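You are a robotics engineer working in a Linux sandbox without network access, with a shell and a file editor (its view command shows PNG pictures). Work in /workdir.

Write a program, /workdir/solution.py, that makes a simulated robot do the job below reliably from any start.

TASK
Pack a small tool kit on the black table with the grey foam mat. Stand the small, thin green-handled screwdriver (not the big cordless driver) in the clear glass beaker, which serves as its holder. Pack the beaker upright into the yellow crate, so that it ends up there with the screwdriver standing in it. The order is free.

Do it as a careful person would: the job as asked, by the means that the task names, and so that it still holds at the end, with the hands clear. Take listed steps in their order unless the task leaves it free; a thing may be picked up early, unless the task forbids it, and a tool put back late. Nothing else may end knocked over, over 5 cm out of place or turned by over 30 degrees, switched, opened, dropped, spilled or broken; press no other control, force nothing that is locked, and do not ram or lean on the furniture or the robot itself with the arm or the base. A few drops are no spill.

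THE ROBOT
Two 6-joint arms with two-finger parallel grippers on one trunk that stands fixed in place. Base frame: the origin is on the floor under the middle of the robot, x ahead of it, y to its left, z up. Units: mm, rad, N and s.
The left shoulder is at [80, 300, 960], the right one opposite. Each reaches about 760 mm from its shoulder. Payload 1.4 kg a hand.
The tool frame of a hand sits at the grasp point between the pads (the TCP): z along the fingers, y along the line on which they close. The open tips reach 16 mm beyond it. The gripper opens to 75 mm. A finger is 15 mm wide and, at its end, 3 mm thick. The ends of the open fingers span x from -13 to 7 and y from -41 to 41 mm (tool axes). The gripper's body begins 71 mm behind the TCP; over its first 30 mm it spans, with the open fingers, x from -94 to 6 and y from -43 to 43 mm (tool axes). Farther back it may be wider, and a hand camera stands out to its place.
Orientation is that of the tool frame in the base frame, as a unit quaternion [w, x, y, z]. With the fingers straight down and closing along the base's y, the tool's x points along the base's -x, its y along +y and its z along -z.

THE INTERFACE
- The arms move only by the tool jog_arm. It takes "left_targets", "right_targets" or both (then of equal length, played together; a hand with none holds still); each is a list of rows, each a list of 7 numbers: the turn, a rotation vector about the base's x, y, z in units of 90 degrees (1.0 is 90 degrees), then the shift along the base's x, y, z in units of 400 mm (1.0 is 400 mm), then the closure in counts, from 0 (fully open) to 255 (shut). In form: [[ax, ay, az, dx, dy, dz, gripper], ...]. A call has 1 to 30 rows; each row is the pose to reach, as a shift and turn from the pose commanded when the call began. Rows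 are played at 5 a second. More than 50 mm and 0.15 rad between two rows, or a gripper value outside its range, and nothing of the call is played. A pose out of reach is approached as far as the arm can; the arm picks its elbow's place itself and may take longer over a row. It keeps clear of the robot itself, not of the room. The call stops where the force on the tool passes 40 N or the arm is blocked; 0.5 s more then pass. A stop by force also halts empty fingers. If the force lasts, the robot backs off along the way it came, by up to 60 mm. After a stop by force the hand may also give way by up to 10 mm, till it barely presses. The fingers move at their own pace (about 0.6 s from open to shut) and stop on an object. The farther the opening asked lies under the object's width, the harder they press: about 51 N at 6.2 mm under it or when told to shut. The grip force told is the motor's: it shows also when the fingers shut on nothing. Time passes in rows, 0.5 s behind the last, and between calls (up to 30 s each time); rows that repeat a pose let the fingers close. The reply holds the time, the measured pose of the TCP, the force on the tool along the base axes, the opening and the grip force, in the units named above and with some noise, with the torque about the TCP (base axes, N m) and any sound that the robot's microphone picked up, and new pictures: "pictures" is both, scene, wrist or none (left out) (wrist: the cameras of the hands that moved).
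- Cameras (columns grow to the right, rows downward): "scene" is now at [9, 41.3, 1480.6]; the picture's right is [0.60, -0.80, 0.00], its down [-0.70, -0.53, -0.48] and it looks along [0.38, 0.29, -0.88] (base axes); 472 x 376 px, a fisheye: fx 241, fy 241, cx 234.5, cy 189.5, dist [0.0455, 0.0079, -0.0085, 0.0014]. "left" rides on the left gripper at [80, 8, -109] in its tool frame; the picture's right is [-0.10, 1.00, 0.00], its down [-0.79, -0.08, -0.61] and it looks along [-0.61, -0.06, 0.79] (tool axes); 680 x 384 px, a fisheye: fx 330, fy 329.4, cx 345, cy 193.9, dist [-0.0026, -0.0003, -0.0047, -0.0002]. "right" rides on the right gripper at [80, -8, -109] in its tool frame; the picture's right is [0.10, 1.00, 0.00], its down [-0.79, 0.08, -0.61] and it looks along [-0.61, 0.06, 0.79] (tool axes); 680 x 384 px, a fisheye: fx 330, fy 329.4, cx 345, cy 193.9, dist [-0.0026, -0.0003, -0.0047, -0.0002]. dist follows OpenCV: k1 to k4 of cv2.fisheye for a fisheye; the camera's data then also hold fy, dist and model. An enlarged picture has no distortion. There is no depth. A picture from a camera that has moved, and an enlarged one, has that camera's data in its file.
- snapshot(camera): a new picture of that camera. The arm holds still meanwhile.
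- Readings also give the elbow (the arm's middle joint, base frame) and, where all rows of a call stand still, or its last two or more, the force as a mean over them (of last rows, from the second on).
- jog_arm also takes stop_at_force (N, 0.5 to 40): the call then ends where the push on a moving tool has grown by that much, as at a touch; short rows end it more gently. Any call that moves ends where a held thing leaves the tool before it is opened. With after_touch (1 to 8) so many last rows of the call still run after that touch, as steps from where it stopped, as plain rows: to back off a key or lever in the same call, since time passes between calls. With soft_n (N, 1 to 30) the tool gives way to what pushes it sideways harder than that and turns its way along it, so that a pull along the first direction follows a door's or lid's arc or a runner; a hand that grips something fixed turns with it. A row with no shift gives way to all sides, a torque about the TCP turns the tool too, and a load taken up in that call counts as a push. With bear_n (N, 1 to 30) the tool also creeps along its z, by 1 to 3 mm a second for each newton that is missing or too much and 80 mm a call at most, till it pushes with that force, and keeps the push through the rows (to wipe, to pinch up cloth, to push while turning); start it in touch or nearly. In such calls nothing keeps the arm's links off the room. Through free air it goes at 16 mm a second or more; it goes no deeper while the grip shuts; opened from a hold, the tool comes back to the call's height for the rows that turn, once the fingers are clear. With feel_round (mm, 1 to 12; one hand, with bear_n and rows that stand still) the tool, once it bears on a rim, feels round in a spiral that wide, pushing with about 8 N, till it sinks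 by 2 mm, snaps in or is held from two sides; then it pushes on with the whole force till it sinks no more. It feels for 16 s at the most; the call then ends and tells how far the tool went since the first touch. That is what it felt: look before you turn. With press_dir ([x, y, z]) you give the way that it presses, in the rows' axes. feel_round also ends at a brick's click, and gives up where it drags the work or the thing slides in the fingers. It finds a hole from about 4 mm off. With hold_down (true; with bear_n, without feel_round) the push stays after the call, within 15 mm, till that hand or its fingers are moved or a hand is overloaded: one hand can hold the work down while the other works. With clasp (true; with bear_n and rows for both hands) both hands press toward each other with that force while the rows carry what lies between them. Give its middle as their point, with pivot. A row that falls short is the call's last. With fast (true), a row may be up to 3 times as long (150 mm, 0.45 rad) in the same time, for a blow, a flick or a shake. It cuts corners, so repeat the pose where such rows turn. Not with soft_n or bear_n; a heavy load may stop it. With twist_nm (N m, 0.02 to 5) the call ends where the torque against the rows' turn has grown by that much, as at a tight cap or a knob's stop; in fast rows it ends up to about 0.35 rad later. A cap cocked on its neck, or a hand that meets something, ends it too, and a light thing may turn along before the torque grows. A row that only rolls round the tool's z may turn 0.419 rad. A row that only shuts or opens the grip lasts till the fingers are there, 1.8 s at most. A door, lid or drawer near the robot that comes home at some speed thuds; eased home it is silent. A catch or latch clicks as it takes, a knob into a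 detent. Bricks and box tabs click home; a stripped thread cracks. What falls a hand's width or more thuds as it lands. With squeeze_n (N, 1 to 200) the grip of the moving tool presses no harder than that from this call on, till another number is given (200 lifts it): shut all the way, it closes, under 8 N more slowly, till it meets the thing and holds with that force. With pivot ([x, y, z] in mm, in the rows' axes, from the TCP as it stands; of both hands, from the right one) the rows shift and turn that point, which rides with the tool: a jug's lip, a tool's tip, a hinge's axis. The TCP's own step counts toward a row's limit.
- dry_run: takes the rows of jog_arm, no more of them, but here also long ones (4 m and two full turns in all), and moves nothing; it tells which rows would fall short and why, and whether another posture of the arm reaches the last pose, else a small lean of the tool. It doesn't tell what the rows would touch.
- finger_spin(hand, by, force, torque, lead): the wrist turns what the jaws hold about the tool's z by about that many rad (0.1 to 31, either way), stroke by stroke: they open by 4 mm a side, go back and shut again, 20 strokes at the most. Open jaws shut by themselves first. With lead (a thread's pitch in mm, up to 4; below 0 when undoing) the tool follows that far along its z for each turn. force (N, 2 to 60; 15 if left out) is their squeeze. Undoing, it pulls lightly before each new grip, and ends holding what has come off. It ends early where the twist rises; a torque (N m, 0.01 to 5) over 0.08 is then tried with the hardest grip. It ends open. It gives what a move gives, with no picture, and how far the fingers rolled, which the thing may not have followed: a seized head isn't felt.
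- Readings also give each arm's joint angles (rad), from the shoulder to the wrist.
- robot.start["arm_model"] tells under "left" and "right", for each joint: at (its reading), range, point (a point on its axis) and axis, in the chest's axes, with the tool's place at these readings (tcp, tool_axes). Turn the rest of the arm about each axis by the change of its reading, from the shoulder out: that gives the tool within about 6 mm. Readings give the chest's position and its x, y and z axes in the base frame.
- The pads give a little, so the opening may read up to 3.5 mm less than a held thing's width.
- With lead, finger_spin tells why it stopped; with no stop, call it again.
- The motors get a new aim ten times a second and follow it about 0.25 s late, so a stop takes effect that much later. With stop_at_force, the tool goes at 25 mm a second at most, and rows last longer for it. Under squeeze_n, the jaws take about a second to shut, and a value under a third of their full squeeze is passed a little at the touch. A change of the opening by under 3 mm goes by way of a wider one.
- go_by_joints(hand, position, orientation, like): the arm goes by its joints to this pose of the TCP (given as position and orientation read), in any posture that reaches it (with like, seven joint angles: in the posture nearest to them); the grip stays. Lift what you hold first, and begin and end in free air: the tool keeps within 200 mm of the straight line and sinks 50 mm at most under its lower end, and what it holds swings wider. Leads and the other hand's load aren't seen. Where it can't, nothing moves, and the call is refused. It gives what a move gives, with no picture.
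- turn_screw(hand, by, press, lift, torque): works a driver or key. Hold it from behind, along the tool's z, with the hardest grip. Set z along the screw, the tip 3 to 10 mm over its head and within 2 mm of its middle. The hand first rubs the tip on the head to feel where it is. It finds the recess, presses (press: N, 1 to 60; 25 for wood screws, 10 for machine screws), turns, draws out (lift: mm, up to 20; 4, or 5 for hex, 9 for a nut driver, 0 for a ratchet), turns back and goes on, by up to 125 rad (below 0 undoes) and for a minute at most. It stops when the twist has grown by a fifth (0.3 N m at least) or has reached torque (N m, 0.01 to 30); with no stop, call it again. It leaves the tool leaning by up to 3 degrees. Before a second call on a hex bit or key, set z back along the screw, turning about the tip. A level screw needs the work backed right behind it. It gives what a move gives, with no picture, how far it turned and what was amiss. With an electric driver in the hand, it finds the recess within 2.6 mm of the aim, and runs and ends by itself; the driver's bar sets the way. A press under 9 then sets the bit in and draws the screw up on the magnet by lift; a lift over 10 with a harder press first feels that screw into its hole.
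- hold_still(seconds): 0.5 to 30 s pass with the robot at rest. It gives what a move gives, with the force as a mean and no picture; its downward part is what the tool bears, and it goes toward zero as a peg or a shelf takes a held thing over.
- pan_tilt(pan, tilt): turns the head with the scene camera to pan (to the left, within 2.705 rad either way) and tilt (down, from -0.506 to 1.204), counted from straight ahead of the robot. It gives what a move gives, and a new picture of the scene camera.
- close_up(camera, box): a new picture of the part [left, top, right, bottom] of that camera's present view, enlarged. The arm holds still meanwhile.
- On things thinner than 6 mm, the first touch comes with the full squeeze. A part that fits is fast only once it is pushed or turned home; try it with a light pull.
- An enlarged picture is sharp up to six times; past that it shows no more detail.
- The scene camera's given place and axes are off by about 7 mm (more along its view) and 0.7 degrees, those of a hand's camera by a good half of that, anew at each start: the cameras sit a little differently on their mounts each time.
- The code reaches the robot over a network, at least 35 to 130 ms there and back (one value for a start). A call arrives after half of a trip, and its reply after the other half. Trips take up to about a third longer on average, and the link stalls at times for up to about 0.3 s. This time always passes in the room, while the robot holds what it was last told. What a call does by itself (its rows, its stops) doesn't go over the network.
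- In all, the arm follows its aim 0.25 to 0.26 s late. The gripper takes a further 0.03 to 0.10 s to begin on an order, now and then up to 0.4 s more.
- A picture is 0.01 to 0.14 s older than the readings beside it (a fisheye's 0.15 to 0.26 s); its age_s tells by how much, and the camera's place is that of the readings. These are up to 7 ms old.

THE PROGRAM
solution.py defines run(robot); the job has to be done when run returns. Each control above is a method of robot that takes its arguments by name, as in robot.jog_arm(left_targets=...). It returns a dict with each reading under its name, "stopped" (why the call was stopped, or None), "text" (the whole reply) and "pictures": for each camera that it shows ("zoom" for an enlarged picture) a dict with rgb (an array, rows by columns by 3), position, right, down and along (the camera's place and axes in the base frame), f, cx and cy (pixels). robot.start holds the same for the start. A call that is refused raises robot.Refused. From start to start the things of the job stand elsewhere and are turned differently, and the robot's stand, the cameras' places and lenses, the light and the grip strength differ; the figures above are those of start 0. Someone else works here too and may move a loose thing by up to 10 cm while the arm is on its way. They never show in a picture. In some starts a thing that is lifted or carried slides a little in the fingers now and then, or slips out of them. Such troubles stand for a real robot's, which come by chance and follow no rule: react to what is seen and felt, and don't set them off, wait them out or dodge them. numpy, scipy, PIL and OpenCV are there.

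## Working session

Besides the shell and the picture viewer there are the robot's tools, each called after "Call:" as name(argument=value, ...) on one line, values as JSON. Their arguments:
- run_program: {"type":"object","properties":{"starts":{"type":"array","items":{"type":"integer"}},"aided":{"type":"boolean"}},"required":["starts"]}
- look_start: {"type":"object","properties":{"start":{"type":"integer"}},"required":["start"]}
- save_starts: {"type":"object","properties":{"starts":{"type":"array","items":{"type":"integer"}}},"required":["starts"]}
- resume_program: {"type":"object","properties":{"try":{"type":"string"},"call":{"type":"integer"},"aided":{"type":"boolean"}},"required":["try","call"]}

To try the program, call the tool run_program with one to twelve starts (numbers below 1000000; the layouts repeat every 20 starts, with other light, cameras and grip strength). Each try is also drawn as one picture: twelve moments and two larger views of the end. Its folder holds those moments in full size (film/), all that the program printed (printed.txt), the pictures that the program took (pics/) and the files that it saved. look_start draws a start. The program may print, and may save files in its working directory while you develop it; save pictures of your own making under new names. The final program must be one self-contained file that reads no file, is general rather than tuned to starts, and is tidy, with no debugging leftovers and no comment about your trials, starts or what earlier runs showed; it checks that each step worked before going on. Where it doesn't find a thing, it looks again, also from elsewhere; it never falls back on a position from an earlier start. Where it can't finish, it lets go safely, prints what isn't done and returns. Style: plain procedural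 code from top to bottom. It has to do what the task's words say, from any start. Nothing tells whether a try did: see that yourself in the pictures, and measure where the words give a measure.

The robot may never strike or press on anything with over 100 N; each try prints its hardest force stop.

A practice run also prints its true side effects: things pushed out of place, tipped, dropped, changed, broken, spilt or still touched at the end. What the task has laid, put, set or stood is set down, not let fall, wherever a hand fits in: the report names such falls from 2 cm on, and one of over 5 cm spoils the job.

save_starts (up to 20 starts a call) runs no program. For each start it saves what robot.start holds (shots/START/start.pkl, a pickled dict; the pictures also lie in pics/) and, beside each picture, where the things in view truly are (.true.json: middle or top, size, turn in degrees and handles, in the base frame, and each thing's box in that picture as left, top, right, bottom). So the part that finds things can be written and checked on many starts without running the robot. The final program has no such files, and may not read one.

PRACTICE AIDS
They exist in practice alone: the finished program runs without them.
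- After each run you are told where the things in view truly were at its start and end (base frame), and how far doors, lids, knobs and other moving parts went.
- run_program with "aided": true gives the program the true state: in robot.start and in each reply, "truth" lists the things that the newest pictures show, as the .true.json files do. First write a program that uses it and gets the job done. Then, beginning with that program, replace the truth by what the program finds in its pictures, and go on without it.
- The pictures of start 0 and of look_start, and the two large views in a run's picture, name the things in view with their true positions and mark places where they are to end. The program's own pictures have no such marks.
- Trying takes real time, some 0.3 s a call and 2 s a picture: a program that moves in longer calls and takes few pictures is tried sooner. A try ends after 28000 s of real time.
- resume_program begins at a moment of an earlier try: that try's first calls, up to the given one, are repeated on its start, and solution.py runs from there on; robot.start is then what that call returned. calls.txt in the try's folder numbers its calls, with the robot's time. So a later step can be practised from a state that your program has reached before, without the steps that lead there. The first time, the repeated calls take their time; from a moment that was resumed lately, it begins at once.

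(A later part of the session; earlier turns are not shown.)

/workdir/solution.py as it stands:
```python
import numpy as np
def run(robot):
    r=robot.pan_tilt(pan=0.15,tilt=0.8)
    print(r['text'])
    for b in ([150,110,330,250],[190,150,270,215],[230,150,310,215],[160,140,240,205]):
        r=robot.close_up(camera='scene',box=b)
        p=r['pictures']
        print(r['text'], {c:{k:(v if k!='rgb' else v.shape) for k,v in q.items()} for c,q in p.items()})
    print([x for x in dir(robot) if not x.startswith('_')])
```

View /workdir/pics/s18.png

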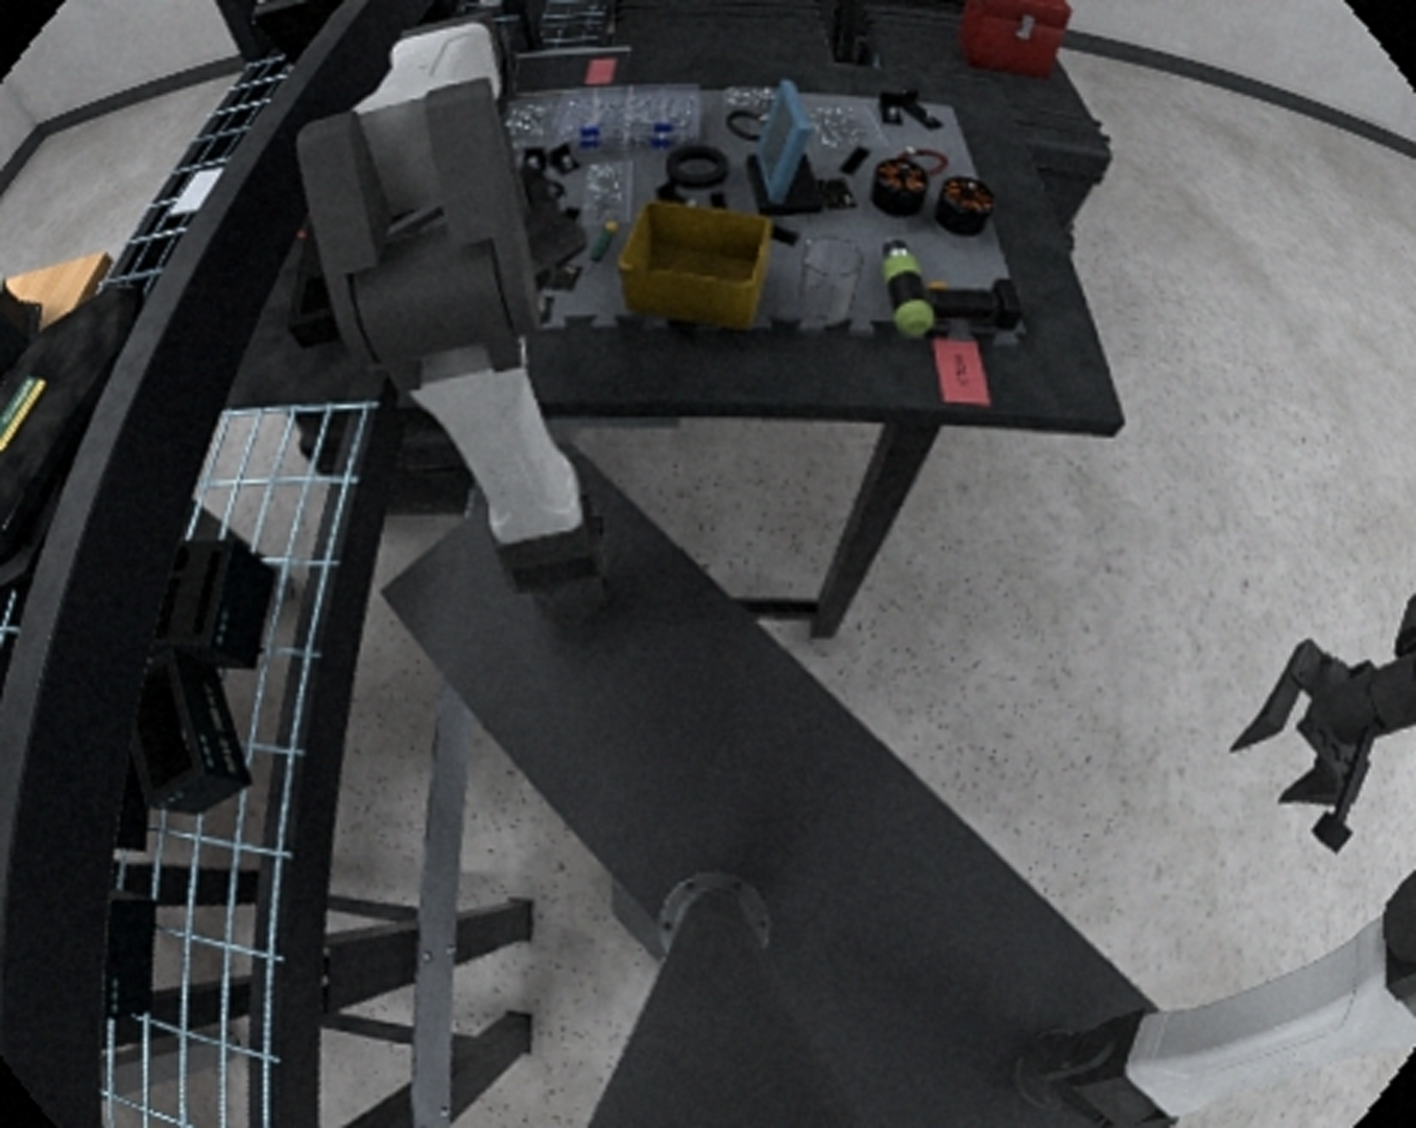

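Call:
run_program(starts=[0], aided=true)

```text
start 0: the program ran to its end; ended at 2 s after 5 calls; force stops 0; side effects: none; picture: runs/003_start0/film.png
truly, at the start (base frame, mm): trim screwdriver middle [661.0, 275.0, 894.0], turned 164.0 degrees; glass beaker middle [610.0, 10.0, 925.0], turned -113.0 degrees; yellow crate top [610.0, 160.0, 892.0], turned 180.0 degrees; square sensor board middle [570.0, 340.0, 890.0], turned 180.0 degrees; red tag middle [504.0, -120.0, 881.0], its own corners [[546.0, -95.0, 880.0], [461.0, -95.0, 880.0], [461.0, -145.0, 880.0], [546.0, -145.0, 880.0]], 100% lying open; video transmitter board middle [622.0, 331.0, 890.0], turned -100.0 degrees; yellow crate middle [610.0, 160.0, 923.0], turned 180.0 degrees; cordless driver middle [589.0, -118.0, 908.0], turned 4.0 degrees; medium heat sink middle [706.0, 325.0, 892.0], turned 165.0 degrees; driver chuck middle [650.0, -61.0, 908.0], turned to 0.0 degrees (shut 0.0, open 360.0); foam insert middle [634.0, 577.0, 910.0], turned -168.0 degrees; long camera bracket middle [738.0, 183.0, 901.0], turned -130.0 degrees; large motor middle [739.0, -158.0, 919.0], turned -150.0 degrees; long heat sink middle [696.0, 80.0, 892.0], turned -120.0 degrees; hardware bag middle [772.0, 278.0, 897.0], turned -177.0 degrees; open foam box middle [206.0, 628.0, 926.0], turned -179.0 degrees
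truly, at the end (base frame, mm): trim screwdriver middle [661.0, 275.0, 894.0], turned 164.0 degrees; glass beaker middle [610.0, 10.0, 925.0], turned -113.0 degrees; yellow crate top [610.0, 160.0, 892.0], turned 180.0 degrees; square sensor board middle [570.0, 340.0, 890.0], turned 180.0 degrees; red tag middle [504.0, -120.0, 881.0], its own corners [[546.0, -95.0, 880.0], [461.0, -95.0, 880.0], [461.0, -145.0, 880.0], [546.0, -145.0, 880.0]], 100% lying open; video transmitter board middle [622.0, 331.0, 890.0], turned -100.0 degrees; yellow crate middle [610.0, 160.0, 923.0], turned 180.0 degrees; cordless driver middle [589.0, -118.0, 908.0], turned 4.0 degrees; medium heat sink middle [706.0, 325.0, 892.0], turned 165.0 degrees; driver chuck middle [650.0, -61.0, 908.0], turned to 0.0 degrees (shut 0.0, open 360.0); foam insert middle [634.0, 577.0, 910.0], turned -168.0 degrees; long camera bracket middle [738.0, 183.0, 901.0], turned -130.0 degrees; large motor middle [739.0, -158.0, 919.0], turned -150.0 degrees; long heat sink middle [696.0, 80.0, 892.0], turned -120.0 degrees; hardware bag middle [772.0, 278.0, 897.0], turned -177.0 degrees; short heat sink middle [736.0, 139.0, 892.0], turned -170.0 degrees
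truly, parts that move: driver chuck turns from 0 (shut) to 360 (open) degrees: 0 at the start, 0 to 0 on the way, 0 at the end; driver trigger slides from 0 (shut) to 6 (open) mm: -0 at the start, -0 to -0 on the way, -0 at the end
time_s: 1.4
left_position: [397.4, 302.2, 884.3]
left_orientation: [0.001, 0.001, 1.0, 0.004]
left_contact_force: [0.4, 0.5, -0.6]
left_torque: [0.0, 0.01, -0.01]
left_grip_width: 75.1
left_gripper_force: 0.1
left_joint angles: [-0.002, 0.466, 0.0, 1.63, 1.042, 1.58, -0.003]
left_elbow: [199.0, 300.0, 1196.1]
right_position: [396.9, -300.3, 883.5]
right_orientation: [0.001, -0.001, 1.0, 0.004]
right_contact_force: [0.9, 0.9, 0.1]
right_torque: [0.01, -0.01, -0.01]
right_grip_width: 75.1
right_gripper_force: 0.0
right_joint angles: [-0.003, 0.468, 0.0, 1.632, 1.04, 1.564, -0.005]
right_elbow: [199.2, -299.9, 1196.2]
chest position: [-0.1, 0.0, 960.1]
chest axes: [[1.0, 0.0, 0.0], [0.0, 1.0, 0.0], [0.0, 0.0, 1.0]]
head pan, tilt: [0.152, 0.799]
2.43 times; it has an f, cx and cy of its own {'zoom': {'position': array([  39.4,   13.1, 1502. ]), 'right': array([ 0.1515, -0.9885,  0.    ]), 'down': array([-0.7091, -0.1087, -0.6966]), 'along': array([ 0.6886,  0.1055, -0.7174]), 'f': 586.2, 'cx': 220.1, 'cy': 261.9, 'age_s': 0.211, 'rgb': (472, 472, 3)}}
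5.80 times; it has an f, cx and cy of its own {'zoom': {'position': array([  39.4,   13.1, 1502. ]), 'right': array([ 0.1515, -0.9885,  0.    ]), 'down': array([-0.7091, -0.1087, -0.6967]), 'along': array([ 0.6886,  0.1055, -0.7174]), 'f': 1397.8, 'cx': 262.8, 'cy': 277.6, 'age_s': 0.195, 'rgb': (472, 472, 3)}}
5.70 times; it has an f, cx and cy of its own {'zoom': {'position': array([  39.4,   13.1, 1502. ]), 'right': array([ 0.1515, -0.9885,  0.    ]), 'down': array([-0.7091, -0.1087, -0.6967]), 'along': array([ 0.6886,  0.1055, -0.7174]), 'f': 1372.7, 'cx': 26.0, 'cy': 277.5, 'age_s': 0.222, 'rgb': (472, 472, 3)}}
5.67 times; it has an f, cx and cy of its own {'zoom': {'position': array([  39.4,   13.1, 1502. ]), 'right': array([ 0.1515, -0.9885,  0.    ]), 'down': array([-0.7091, -0.1087, -0.6967]), 'along': array([ 0.6886,  0.1055, -0.7174]), 'f': 1366.6, 'cx': 440.1, 'cy': 336.9, 'age_s': 0.205, 'rgb': (472, 472, 3)}}
['Refused', 'start']
```

```bash
cd /workdir; ls runs/003_start0 runs/003_start0/pics; cat runs/003_start0/calls.txt; head -c 1500 runs/003_start0/printed.txt; cat > mont.py <<'E'
import sys,cv2,numpy as np
out=sys.argv[1]; cols=int(sys.argv[2]); sc=float(sys.argv[3])
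ims=[cv2.imread(f) for f in sys.argv[4:]]
ims=[cv2.resize(i,None,fx=sc,fy=sc,interpolation=cv2.INTER_CUBIC if sc>1 else cv2.INTER_AREA) for i in ims]
for i,f in zip(ims,sys.argv[4:]): cv2.putText(i,'/'.join(f.split('/')[-3:]).replace('/pics',''),(3,12),0,0.4,(0,255,255),1)
h=max(i.shape[0] for i in ims); w=max(i.shape[1] for i in ims)
rows=(len(ims)+cols-1)//cols
m=np.zeros((rows*h,cols*w,3),np.uint8)
for k,i in enumerate(ims): m[k//cols*h:k//cols*h+i.shape[0],k%cols*w:k%cols*w+i.shape[1]]=i
cv2.imwrite(out,m)
E
python3 mont.py pics/m.png 2 1.5 runs/003_start0/pics/*zoom*.png
```

```text
runs/003_start0:
calls.txt
film
film.png
pics
printed.txt
solution.py

runs/003_start0/pics:
000_left.json
000_left.png
000_right.json
000_right.png
000_scene.json
000_scene.png
001_scene.json
001_scene.png
002_zoom.json
002_zoom.png
003_zoom.json
003_zoom.png
004_zoom.json
004_zoom.png
005_zoom.json
005_zoom.png
1 1.4 s pan_tilt
2 1.6 s close_up
3 1.7 s close_up
4 1.9 s close_up
5 2.0 s close_up
time_s: 1.4
left_position: [397.4, 302.2, 884.3]
left_orientation: [0.001, 0.001, 1.0, 0.004]
left_contact_force: [0.4, 0.5, -0.6]
left_torque: [0.0, 0.01, -0.01]
left_grip_width: 75.1
left_gripper_force: 0.1
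left_joint angles: [-0.002, 0.466, 0.0, 1.63, 1.042, 1.58, -0.003]
left_elbow: [199.0, 300.0, 1196.1]
right_position: [396.9, -300.3, 883.5]
right_orientation: [0.001, -0.001, 1.0, 0.004]
right_contact_force: [0.9, 0.9, 0.1]
right_torque: [0.01, -0.01, -0.01]
right_grip_width: 75.1
right_gripper_force: 0.0
right_joint angles: [-0.003, 0.468, 0.0, 1.632, 1.04, 1.564, -0.005]
right_elbow: [199.2, -299.9, 1196.2]
chest position: [-0.1, 0.0, 960.1]
chest axes: [[1.0, 0.0, 0.0], [0.0, 1.0, 0.0], [0.0, 0.0, 1.0]]
head pan, tilt: [0.152, 0.799]
2.43 times; it has an f, cx and cy of its own {'zoom': {'position': array([  39.4,   13.1, 1502. ]), 'right': array([ 0.1515, -0.9885,  0.    ]), 'down': array([-0.7091, -0.1087, -0.6966]), 'along': array([ 0.6886,  0.1055, -0.7174]), 'f': 586.2, 'cx': 220.1, 'cy': 261.9, 'age_s': 0.211, 'rgb': (472, 472, 3)}}
5.80 times; it has an f, cx and cy of its own {'zoom': {'position': array([  39.4,   13.1, 1502. ]), 'right': array([ 0.1515, -0.9885,  0.    ]), 'down': array([-0.7091, -0.1087, -0.6967]), 'along': array([ 0.6886,  0.1055, -0.7174]), 'f': 1397.8, 'cx': 262.8, 'cy': 277.6, 'age_s': 0.195, 'rgb': (472, 472, 3)}}
5.70 times; it has an f, cx and cy of its own {'zoom': {'position': array([  39.4,   13.1, 1502. ]), 'right': array([ 0.15
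```

View /workdir/pics/m.png

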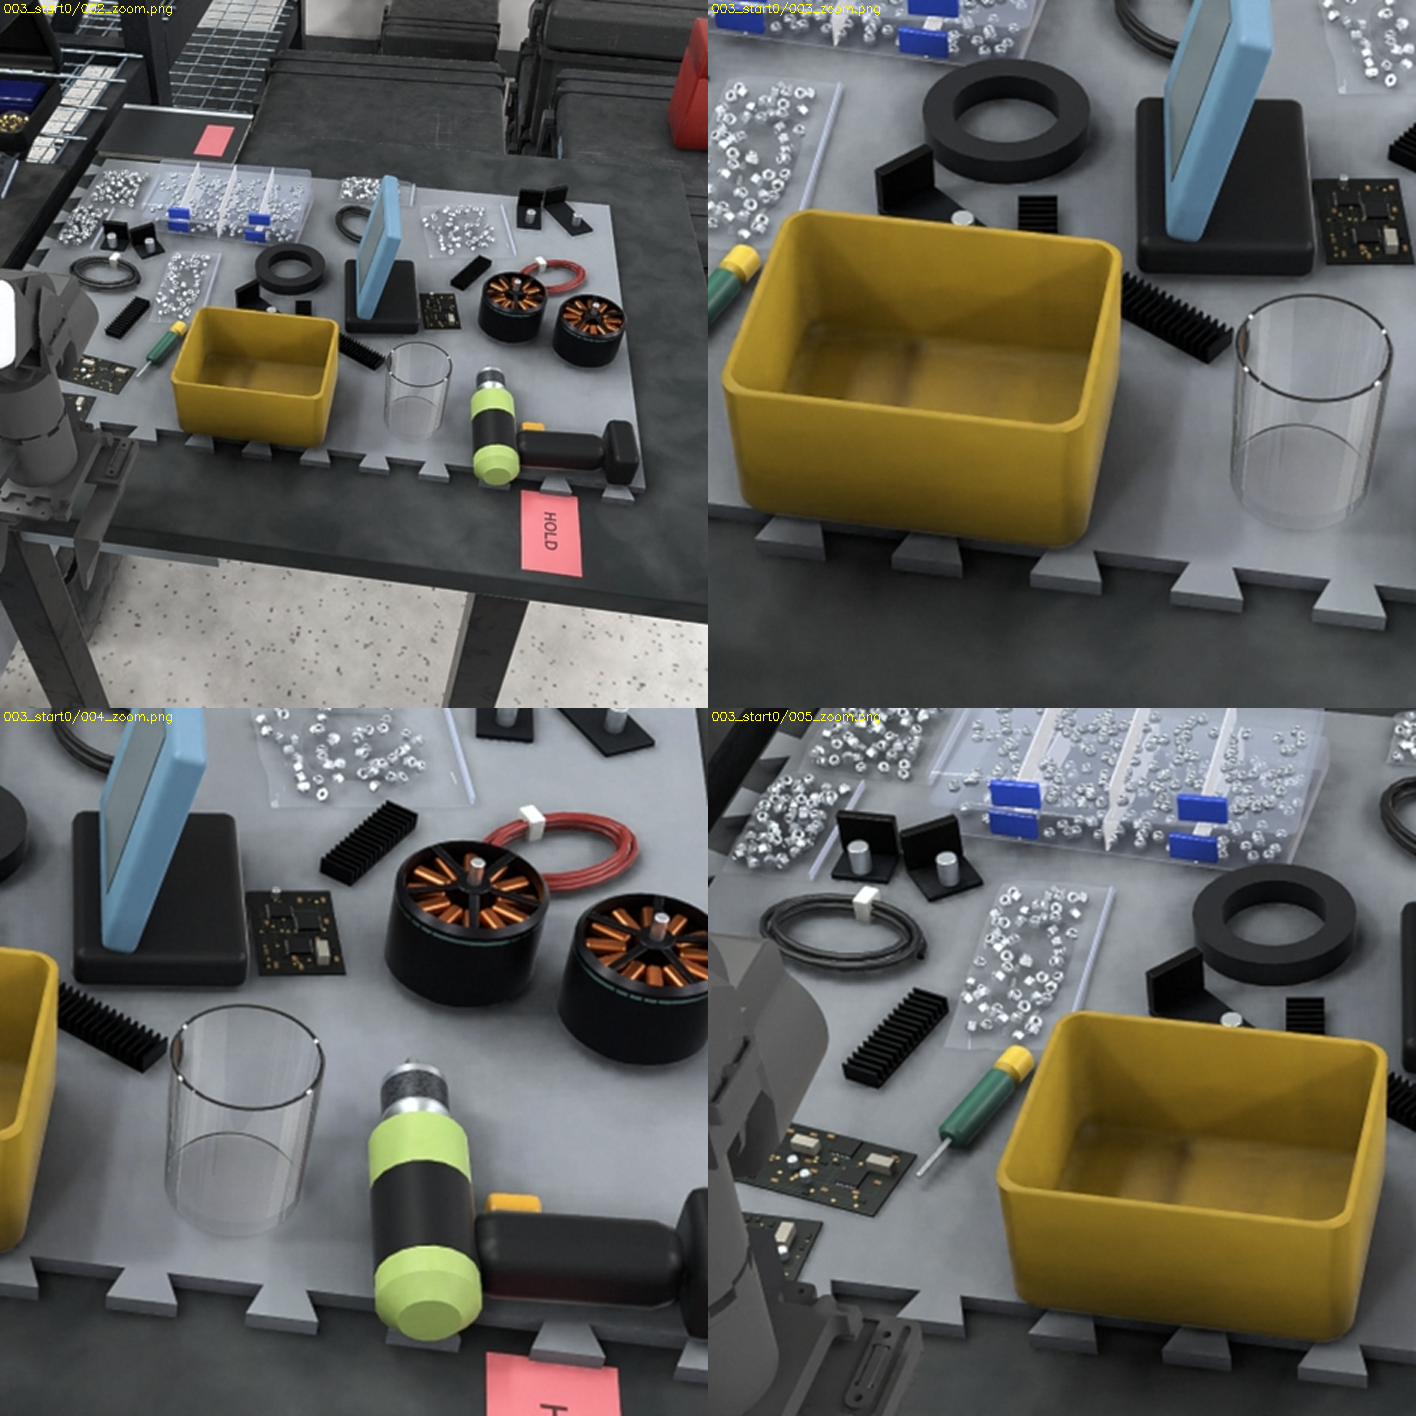

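View /workdir/runs/003_start0/film.png

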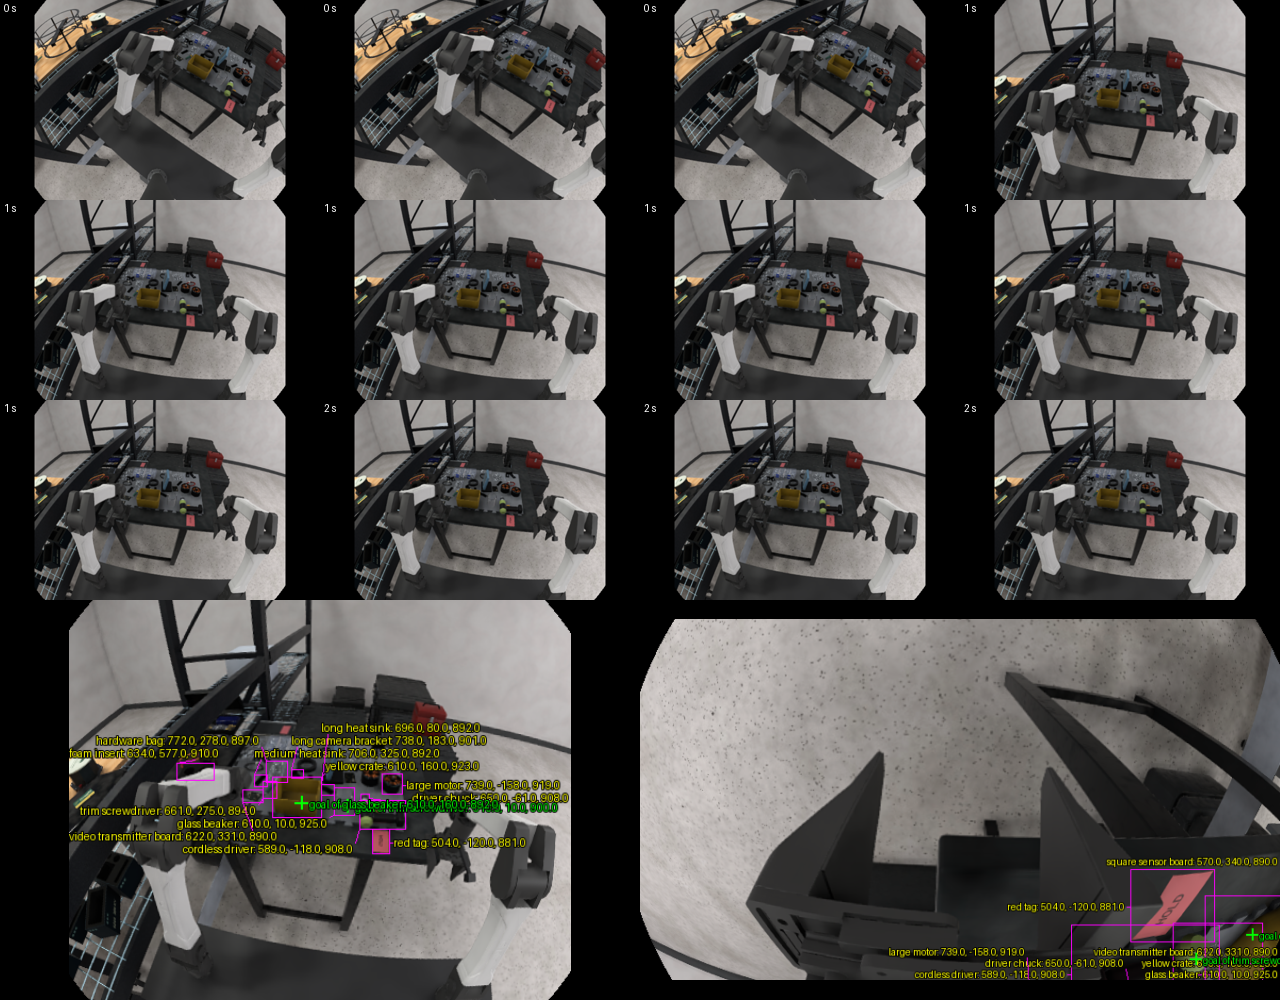

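```bash
cd /workdir; cat > kin.py <<'E'
import numpy as np, pickle
from scipy.spatial.transform import Rotation as Rot
def rot(v): return Rot.from_rotvec(v).as_matrix()
class Arm:
    def __init__(s,start,side):
        m=start['arm_model'][side]; s.idx=[0,1,3,4,5,6]
        c=np.array(start['chest position'])
        s.at=np.array(m['at'])[s.idx]; s.rng=np.array(m['range'])[s.idx]
        s.pt=np.array(m['point'])[s.idx]+c; s.ax=np.array(m['axis'])[s.idx]; s.ax/=np.linalg.norm(s.ax,axis=1)[:,None]
        s.tcp=np.array(m['tcp'])+c; s.R=Rot.from_matrix(np.array(m['tool_axes']).T).as_matrix()
    def fk(s,q):
        R=np.eye(3); t=np.zeros(3); P=[];A=[]
        for i in range(6):
            P.append(R@s.pt[i]+t); A.append(R@s.ax[i])
            Ri=rot(s.ax[i]*(q[i]-s.at[i])); t=t+R@(s.pt[i]-Ri@s.pt[i]); R=R@Ri
        return R@s.tcp+t,R@s.R,np.array(P),np.array(A)
    def ik(s,p,R,q=None,it=60):
        q=s.at.copy() if q is None else np.array(q,float)
        for k in range(it):
            p0,R0,P,A=s.fk(q)
            e=np.r_[p-p0,200*Rot.from_matrix(R@R0.T).as_rotvec()]
            if np.linalg.norm(e)<0.05: break
            J=np.vstack([np.cross(A,p0-P).T,200*A.T])
            dq=np.linalg.solve(J.T@J+100*np.eye(6),J.T@e); dq*=min(1,0.4/np.abs(dq).max())
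            q=np.clip(q+dq,s.rng[:,0],s.rng[:,1])
        return q,np.linalg.norm(e)
DOWN=np.diag([-1.,1,-1])
def pose(yaw,lean,roll=0,side=0):
    r=np.radians
    return rot([0,0,r(yaw)])@rot([r(side),0,0])@rot([0,-r(lean),0])@DOWN@rot([0,0,r(roll)])
if __name__=='__main__':
    st=pickle.load(open('shots/0/start.pkl','rb')); L=Arm(st,'left'); Rr=Arm(st,'right')
    np.set_printoptions(precision=2,suppress=True)
    def scan(arm,name,p,yaws):
        for y in yaws:
            for b in range(-40,91,2):
                q,e=arm.ik(np.array(p,float),pose(y,b))
                if e<0.5: print(name,p,'yaw',y,'min lean',b,q); break
            else: print(name,p,y,'none')
    scan(L,'sd',[675,221,896],[-16]); scan(L,'sd',[675,271,896],[-16]); scan(L,'sd',[700,214,896],[-16]);scan(L,'sd',[356,598,896],[29])
    scan(L,'bk',[644,-43,948],[0,-15,-30]); scan(L,'bk',[605,-25,948],[0,-15,-30]); scan(Rr,'bkR',[644,-43,948],[0,24])
    scan(L,'cr',[610,110,952],[0,-19]); scan(Rr,'crR',[610,110,952],[0,37]); scan(Rr,'crR',[610,160,952],[0,40])
    scan(L,'strip',[500,200,888],[0,45,90,-45,-90,-120,110])
E
python3 kin.py
```

```text
sd [675, 221, 896] yaw -16 min lean 38 [ 0.11  1.13  0.51  0.84  1.47 -0.13]
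sd [675, 271, 896] yaw -16 min lean 38 [ 0.02  1.1   0.57  0.82  1.41 -0.21]
sd [700, 214, 896] yaw -16 min lean 44 [ 0.11  1.16  0.52  0.71  1.45 -0.12]
sd [356, 598, 896] yaw 29 min lean -6 [-0.75  0.95  0.79  1.5   1.6  -0.25]
bk [644, -43, 948] yaw 0 min lean 62 [0.64 1.15 0.51 0.5  2.13 0.34]
bk [644, -43, 948] yaw -15 min lean 56 [0.58 1.17 0.42 0.6  1.84 0.18]
bk [644, -43, 948] yaw -30 min lean 54 [0.53 1.2  0.33 0.67 1.58 0.01]
bk [605, -25, 948] yaw 0 min lean 50 [0.63 1.11 0.44 0.82 2.04 0.44]
bk [605, -25, 948] yaw -15 min lean 46 [0.58 1.09 0.46 0.82 1.8  0.23]
bk [605, -25, 948] yaw -30 min lean 44 [0.54 1.16 0.29 0.91 1.58 0.01]
bkR [644, -43, 948] yaw 0 min lean 48 [0.48 1.15 0.34 0.87 1.92 0.34]
bkR [644, -43, 948] yaw 24 min lean 46 [ 0.41  1.06  0.52  0.76  1.57 -0.  ]
cr [610, 110, 952] yaw 0 min lean 36 [0.37 0.97 0.57 1.   1.79 0.31]
cr [610, 110, 952] yaw -19 min lean 34 [0.33 1.01 0.51 1.04 1.57 0.  ]
crR [610, 110, 952] yaw 0 min lean 68 [0.78 1.23 0.41 0.45 2.28 0.36]
crR [610, 110, 952] yaw 37 min lean 58 [ 0.64  1.11  0.54  0.47  1.57 -0.  ]
crR [610, 160, 952] yaw 0 min lean 84 [ 0.87  1.35  0.44 -0.05  2.43  0.12]
crR [610, 160, 952] yaw 40 min lean 66 [ 0.7   1.19  0.49  0.31  1.57 -0.  ]
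strip [500, 200, 888] yaw 0 min lean 0 [0.2  1.01 0.69 1.44 1.57 0.2 ]
strip [500, 200, 888] yaw 45 min lean -8 [0.11 1.02 0.7  1.51 1.46 0.89]
strip [500, 200, 888] yaw 90 min lean -40 [-0.09  0.8   1.35  1.07  0.88  1.45]
strip [500, 200, 888] yaw -45 min lean -2 [ 0.28  1.03  0.66  1.48  1.59 -0.51]
strip [500, 200, 888] yaw -90 min lean -24 [ 0.44  1.04  0.76  1.53  1.95 -1.09]
strip [500, 200, 888] yaw -120 min lean -40 [ 0.54  0.74  1.45  0.96  2.27 -1.55]
strip [500, 200, 888] yaw 110 min lean -40 [-0.08  0.55  1.78  0.59  0.9   1.91]
```

```bash
cd /workdir; cat > xlib.py <<'E'
import numpy as np, pickle, cv2
from scipy.spatial.transform import Rotation as Rot
np.set_printoptions(precision=2,suppress=True,linewidth=200)
def rot(v): return Rot.from_rotvec(v).as_matrix()
DOWN=np.diag([-1.,1,-1])
def pose(yaw,lean,roll=0,side=0):
    r=np.radians
    return rot([0,0,r(yaw)])@rot([r(side),0,0])@rot([0,-r(lean),0])@DOWN@rot([0,0,r(roll)])
LOG=[]
S={}
def rd(r,h):
    q=r[h+'_orientation']
    return np.array(r[h+'_position']),Rot.from_quat([q[1],q[2],q[3],q[0]]).as_matrix()
def note(tag,r):
    LOG.append((tag,r))
    if 'left_position' in r: S['r']=r
    return r
def init(robot):
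    note('start',robot.start)
    for h in ('left','right'):
        S[h]=rd(robot.start,h); S[h+'g']=0
def move(robot,h,p,R,g=None,step=30,hold=0,tag='move',fromread=False,**kw):
    p0,R0=rd(S['r'],h) if fromread else S[h]
    if g is None: g=S[h+'g']
    d=np.array(p,float)-p0; w=Rot.from_matrix(R@R0.T).as_rotvec()
    n=int(min(28,max(1,np.ceil(np.linalg.norm(d)/step),np.ceil(np.linalg.norm(w)/0.12))))
    rows=[list(np.r_[w*k/n/(np.pi/2),d*k/n/400,g]) for k in range(1,n+1)]
    rows+=[rows[-1]]*hold
    r=note(tag,robot.jog_arm(**{h+'_targets':[[float(x) for x in a] for a in rows]},**kw))
    S[h]=(S[h][0]+d,rot(w)@S[h][1]); S[h+'g']=g
    pm,Rm=rd(r,h)
    print(tag,h,'to',np.array(p),'err',pm-p,np.degrees(Rot.from_matrix(Rm@R.T).as_rotvec()),'F',r[h+'_contact_force'],'w',r[h+'_grip_width'],r[h+'_gripper_force'],'stop',r['stopped'],'t',r['time_s'])
    extra=[l for l in r['text'].split('\n') if not l.startswith(('left_','right_','time_s','chest','head'))]
    if extra: print('   ',extra)
    return r
def proj(c,P):
    d=np.atleast_2d(P)-c['position']; x,y,z=d@c['right'],d@c['down'],d@c['along']
    if c.get('model')=='fisheye':
        r=np.hypot(x,y)+1e-9; t=np.arctan2(r,z); k=c['dist']
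        s=t*(1+k[0]*t**2+k[1]*t**4+k[2]*t**6+k[3]*t**8)/r
    else: s=1/z
    return np.c_[c['f']*x*s+c['cx'],c.get('fy',c['f'])*y*s+c['cy']]
def zoom(robot,cam,camdata,P,half,tag='zoom'):
    u,v=proj(camdata,np.array(P,float))[0]
    return note(tag,robot.close_up(camera=cam,box=[int(u-half),int(v-half),int(u+half),int(v+half)]))
def save(): pickle.dump(LOG,open('log.pkl','wb'))
def truth(r,name):
    t=r['truth']
    if isinstance(t,dict): t=t.get('things',t)
    for x in t:
        if x['name']==name and 'centre' in x: return x
E
cat > x1.py <<'E'
def run(robot):
    init(robot)
    print(str(robot.start['truth'])[:300])
    sc=note('pan',robot.pan_tilt(pan=0.15,tilt=0.8))['pictures']['scene']
    move(robot,'left',[400,300,1030],pose(0,0),pictures='wrist')
    move(robot,'left',[520,280,1030],pose(-10,20),pictures='wrist')
    move(robot,'left',[620,280,1000],pose(-16,40),pictures='wrist')
    move(robot,'left',[640,280,960],pose(-16,42),pictures='wrist')
    zoom(robot,'scene',sc,[600,280,960],45)
    move(robot,'left',[560,250,1050],pose(-16,40))
    move(robot,'left',[520,130,1030],pose(-20,30),pictures='wrist')
    move(robot,'left',[540,50,1020],pose(-28,40),pictures='wrist')
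    zoom(robot,'scene',sc,[500,50,1030],50)
    move(robot,'left',[450,50,1100],pose(0,45),pictures='wrist')
    move(robot,'right',[400,-300,1080],pose(0,0))
    move(robot,'right',[380,-220,1120],pose(80,50),pictures='wrist')
    move(robot,'left',[450,50,1100],pose(0,45),g=255,hold=3,pictures='wrist')
    note('snap',robot.snapshot(camera='right'))
    zoom(robot,'scene',sc,[400,50,1130],60)
    save()
E
cat xlib.py x1.py > solution.py
```

```text
(no output)
```

Call:
run_program(starts=[0], aided=true)

```text
start 0: the program ran to its end; ended at 21 s after 16 calls; force stops 0; side effects: none; picture: runs/004_start0/film.png
truly, at the start (base frame, mm): trim screwdriver middle [661.0, 275.0, 894.0], turned 164.0 degrees; glass beaker middle [610.0, 10.0, 925.0], turned -113.0 degrees; yellow crate top [610.0, 160.0, 892.0], turned 180.0 degrees; square sensor board middle [570.0, 340.0, 890.0], turned 180.0 degrees; red tag middle [504.0, -120.0, 881.0], its own corners [[546.0, -95.0, 880.0], [461.0, -95.0, 880.0], [461.0, -145.0, 880.0], [546.0, -145.0, 880.0]], 100% lying open; video transmitter board middle [622.0, 331.0, 890.0], turned -100.0 degrees; yellow crate middle [610.0, 160.0, 923.0], turned 180.0 degrees; cordless driver middle [589.0, -118.0, 908.0], turned 4.0 degrees; medium heat sink middle [706.0, 325.0, 892.0], turned 165.0 degrees; driver chuck middle [650.0, -61.0, 908.0], turned to 0.0 degrees (shut 0.0, open 360.0); foam insert middle [634.0, 577.0, 910.0], turned -168.0 degrees; long camera bracket middle [738.0, 183.0, 901.0], turned -130.0 degrees; large motor middle [739.0, -158.0, 919.0], turned -150.0 degrees; long heat sink middle [696.0, 80.0, 892.0], turned -120.0 degrees; hardware bag middle [772.0, 278.0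, 897.0], turned -177.0 degrees; open foam box middle [206.0, 628.0, 926.0], turned -179.0 degrees
truly, at the end (base frame, mm): trim screwdriver middle [661.0, 275.0, 894.0], turned 164.0 degrees; glass beaker middle [610.0, 10.0, 925.0], turned -113.0 degrees; red tag middle [504.0, -120.0, 881.0], its own corners [[546.0, -95.0, 880.0], [461.0, -95.0, 880.0], [461.0, -145.0, 880.0], [546.0, -145.0, 880.0]], 100% lying open; yellow crate middle [609.0, 159.0, 923.0], turned -179.0 degrees; cordless driver middle [589.0, -118.0, 908.0], turned 4.0 degrees; driver trigger middle [595.0, -101.0, 908.0], slid to -0.0 (shut 0.0, open 6.0); driver chuck middle [650.0, -61.0, 908.0], turned to 0.0 degrees (shut 0.0, open 360.0); long heat sink middle [696.0, 80.0, 892.0], turned -120.0 degrees; telemetry unit middle [779.0, 60.0, 953.0], turned -172.0 degrees; square sensor board middle [570.0, 340.0, 890.0], turned 180.0 degrees; video transmitter board middle [622.0, 331.0, 890.0], turned -100.0 degrees; large motor middle [764.0, -80.0, 919.0], turned -180.0 degrees; receiver board middle [776.0, -6.0, 890.0], turned -170.0 degrees; large motor middle [739.0, -158.0, 919.0], turned -150.0 degrees; grey foam mat middle [784.0, 131.0, 884.0], turned 180.0 degrees; medium heat sink middle [706.0, 325.0, 892.0], turned 165.0 degrees
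truly, parts that move: driver chuck turns from 0 (shut) to 360 (open) degrees: 0 at the start, 0 to 0 on the way, 0 at the end; driver trigger slides from 0 (shut) to 6 (open) mm: -0 at the start, -0 to -0 on the way, -0 at the end
 75.0], 'yaw': -113.0, 'tilt': 0, 'foot_top_z': [888.0, 963.0]}, {'name': '
move left to [ 400  300 1030] err [ -2.    1.7 -19.4] [ 0.34 -0.46 -0.23] F [-4.7, -0.3, -2.4] w 75.1 0.1 stop None t 3.1
    ['left hand out of reach, approached as far as the arm can: row 5 (row 5: joint 4 at its end (1 is at the shoulder); short by 21.0 mm and 0.0 rad)', "left joints allow a turn about the tool's z of: [2.094, -2.094]"]
move left to [ 520  280 1030] err [ -4.    2.2 -18.7] [ 0.47 -0.38  0.54] F [-10.0, 0.8, -5.3] w 75.1 0.2 stop None t 4.7
    ["left joints allow a turn about the tool's z of: [1.92, -2.269]"]
move left to [ 620  280 1000] err [ -2.4  -0.8 -13.8] [ 0.27 -1.15  0.38] F [-5.2, 0.8, -0.2] w 75.1 0.1 stop None t 6.2
    ["left joints allow a turn about the tool's z of: [1.745, -2.269]"]
move left to [640 280 960] err [ -1.4  -1.5 -13.2] [ 0.26 -1.17  0.15] F [-7.7, -0.7, 0.4] w 75.1 0.1 stop None t 7.4
    ["left joints allow a turn about the tool's z of: [1.745, -2.269]"]
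move left to [ 560  250 1050] err [  1.8   0.5 -23.9] [-0.17 -0.51 -0.18] F [4.6, 0.4, 1.3] w 75.1 0.1 stop None t 9.2
    ["left joints allow a turn about the tool's z of: [1.92, -2.269]"]
move left to [ 520  130 1030] err [ -2.   -0.1 -19.3] [-0.2  -0.83 -0.28] F [-1.7, 1.6, -0.9] w 75.1 0.0 stop None t 10.9
    ["left joints allow a turn about the tool's z of: [2.094, -2.094]"]
move left to [ 540   50 1020] err [ -2.9   2.3 -17.3] [-0.24 -0.32  0.35] F [-1.3, 0.4, 1.2] w 75.1 0.1 stop None t 12.2
    ["left joints allow a turn about the tool's z of: [2.094, -2.094]"]
move left to [ 450   50 1100] err [  0.1  -1.7 -30.9] [ 0.54  0.84 -0.4 ] F [-1.9, 3.6, -4.8] w 75.1 0.1 stop None t 14.0
    ["left joints allow a turn about the tool's z of: [2.618, -1.571]"]
move right to [ 400 -300 1080] err [ 11.9  -0.1 -72.4] [ 0.23 -4.13  0.11] F [-5.5, -0.4, -5.1] w 75.1 0.0 stop None t 15.6
    ['right hand out of reach, approached as far as the arm can: row 5 (row 5: joint 4 at its end (1 is at the shoulder); short by 15.0 mm and 0.0 rad)', "right joints allow a turn about the tool's z of: [2.094, -2.094]"]
move right to [ 380 -220 1120] err [ -2.2  -1.2 -71.7] [-0.28  0.11 -0.17] F [-6.3, 2.6, -5.2] w 75.1 0.1 stop None t 19.0
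    ["right joints allow a turn about the tool's z of: [3.665, -0.524]"]
move left to [ 450   50 1100] err [ -0.5  -0.6 -27.2] [ 0.66  0.44 -0.1 ] F [0.0, 0.8, -1.9] w 0.0 35.0 stop None t 20.9
    ["left joints allow a turn about the tool's z of: [2.618, -1.571]"]
```

```bash
cd /workdir; ls runs/004_start0 runs/004_start0/pics | grep -v json | tr '\n' ' '; cd runs/004_start0/pics; python3 /workdir/mont.py /workdir/pics/m.png 2 1 $(ls $PWD/*left.png $PWD/*right.png | grep -v 000_ | sort);  python3 /workdir/mont.py /workdir/pics/m2.png 3 1.2 $PWD/*zoom.png
```

```text
runs/004_start0: calls.txt film film.png log.pkl pics printed.txt solution.py  runs/004_start0/pics: 000_left.png 000_right.png 000_scene.png 001_scene.png 002_left.png 003_left.png 004_left.png 005_left.png 007_zoom.png 009_left.png 010_left.png 011_zoom.png 012_left.png 015_right.png 017_left.png 018_right.png 019_zoom.png 
```

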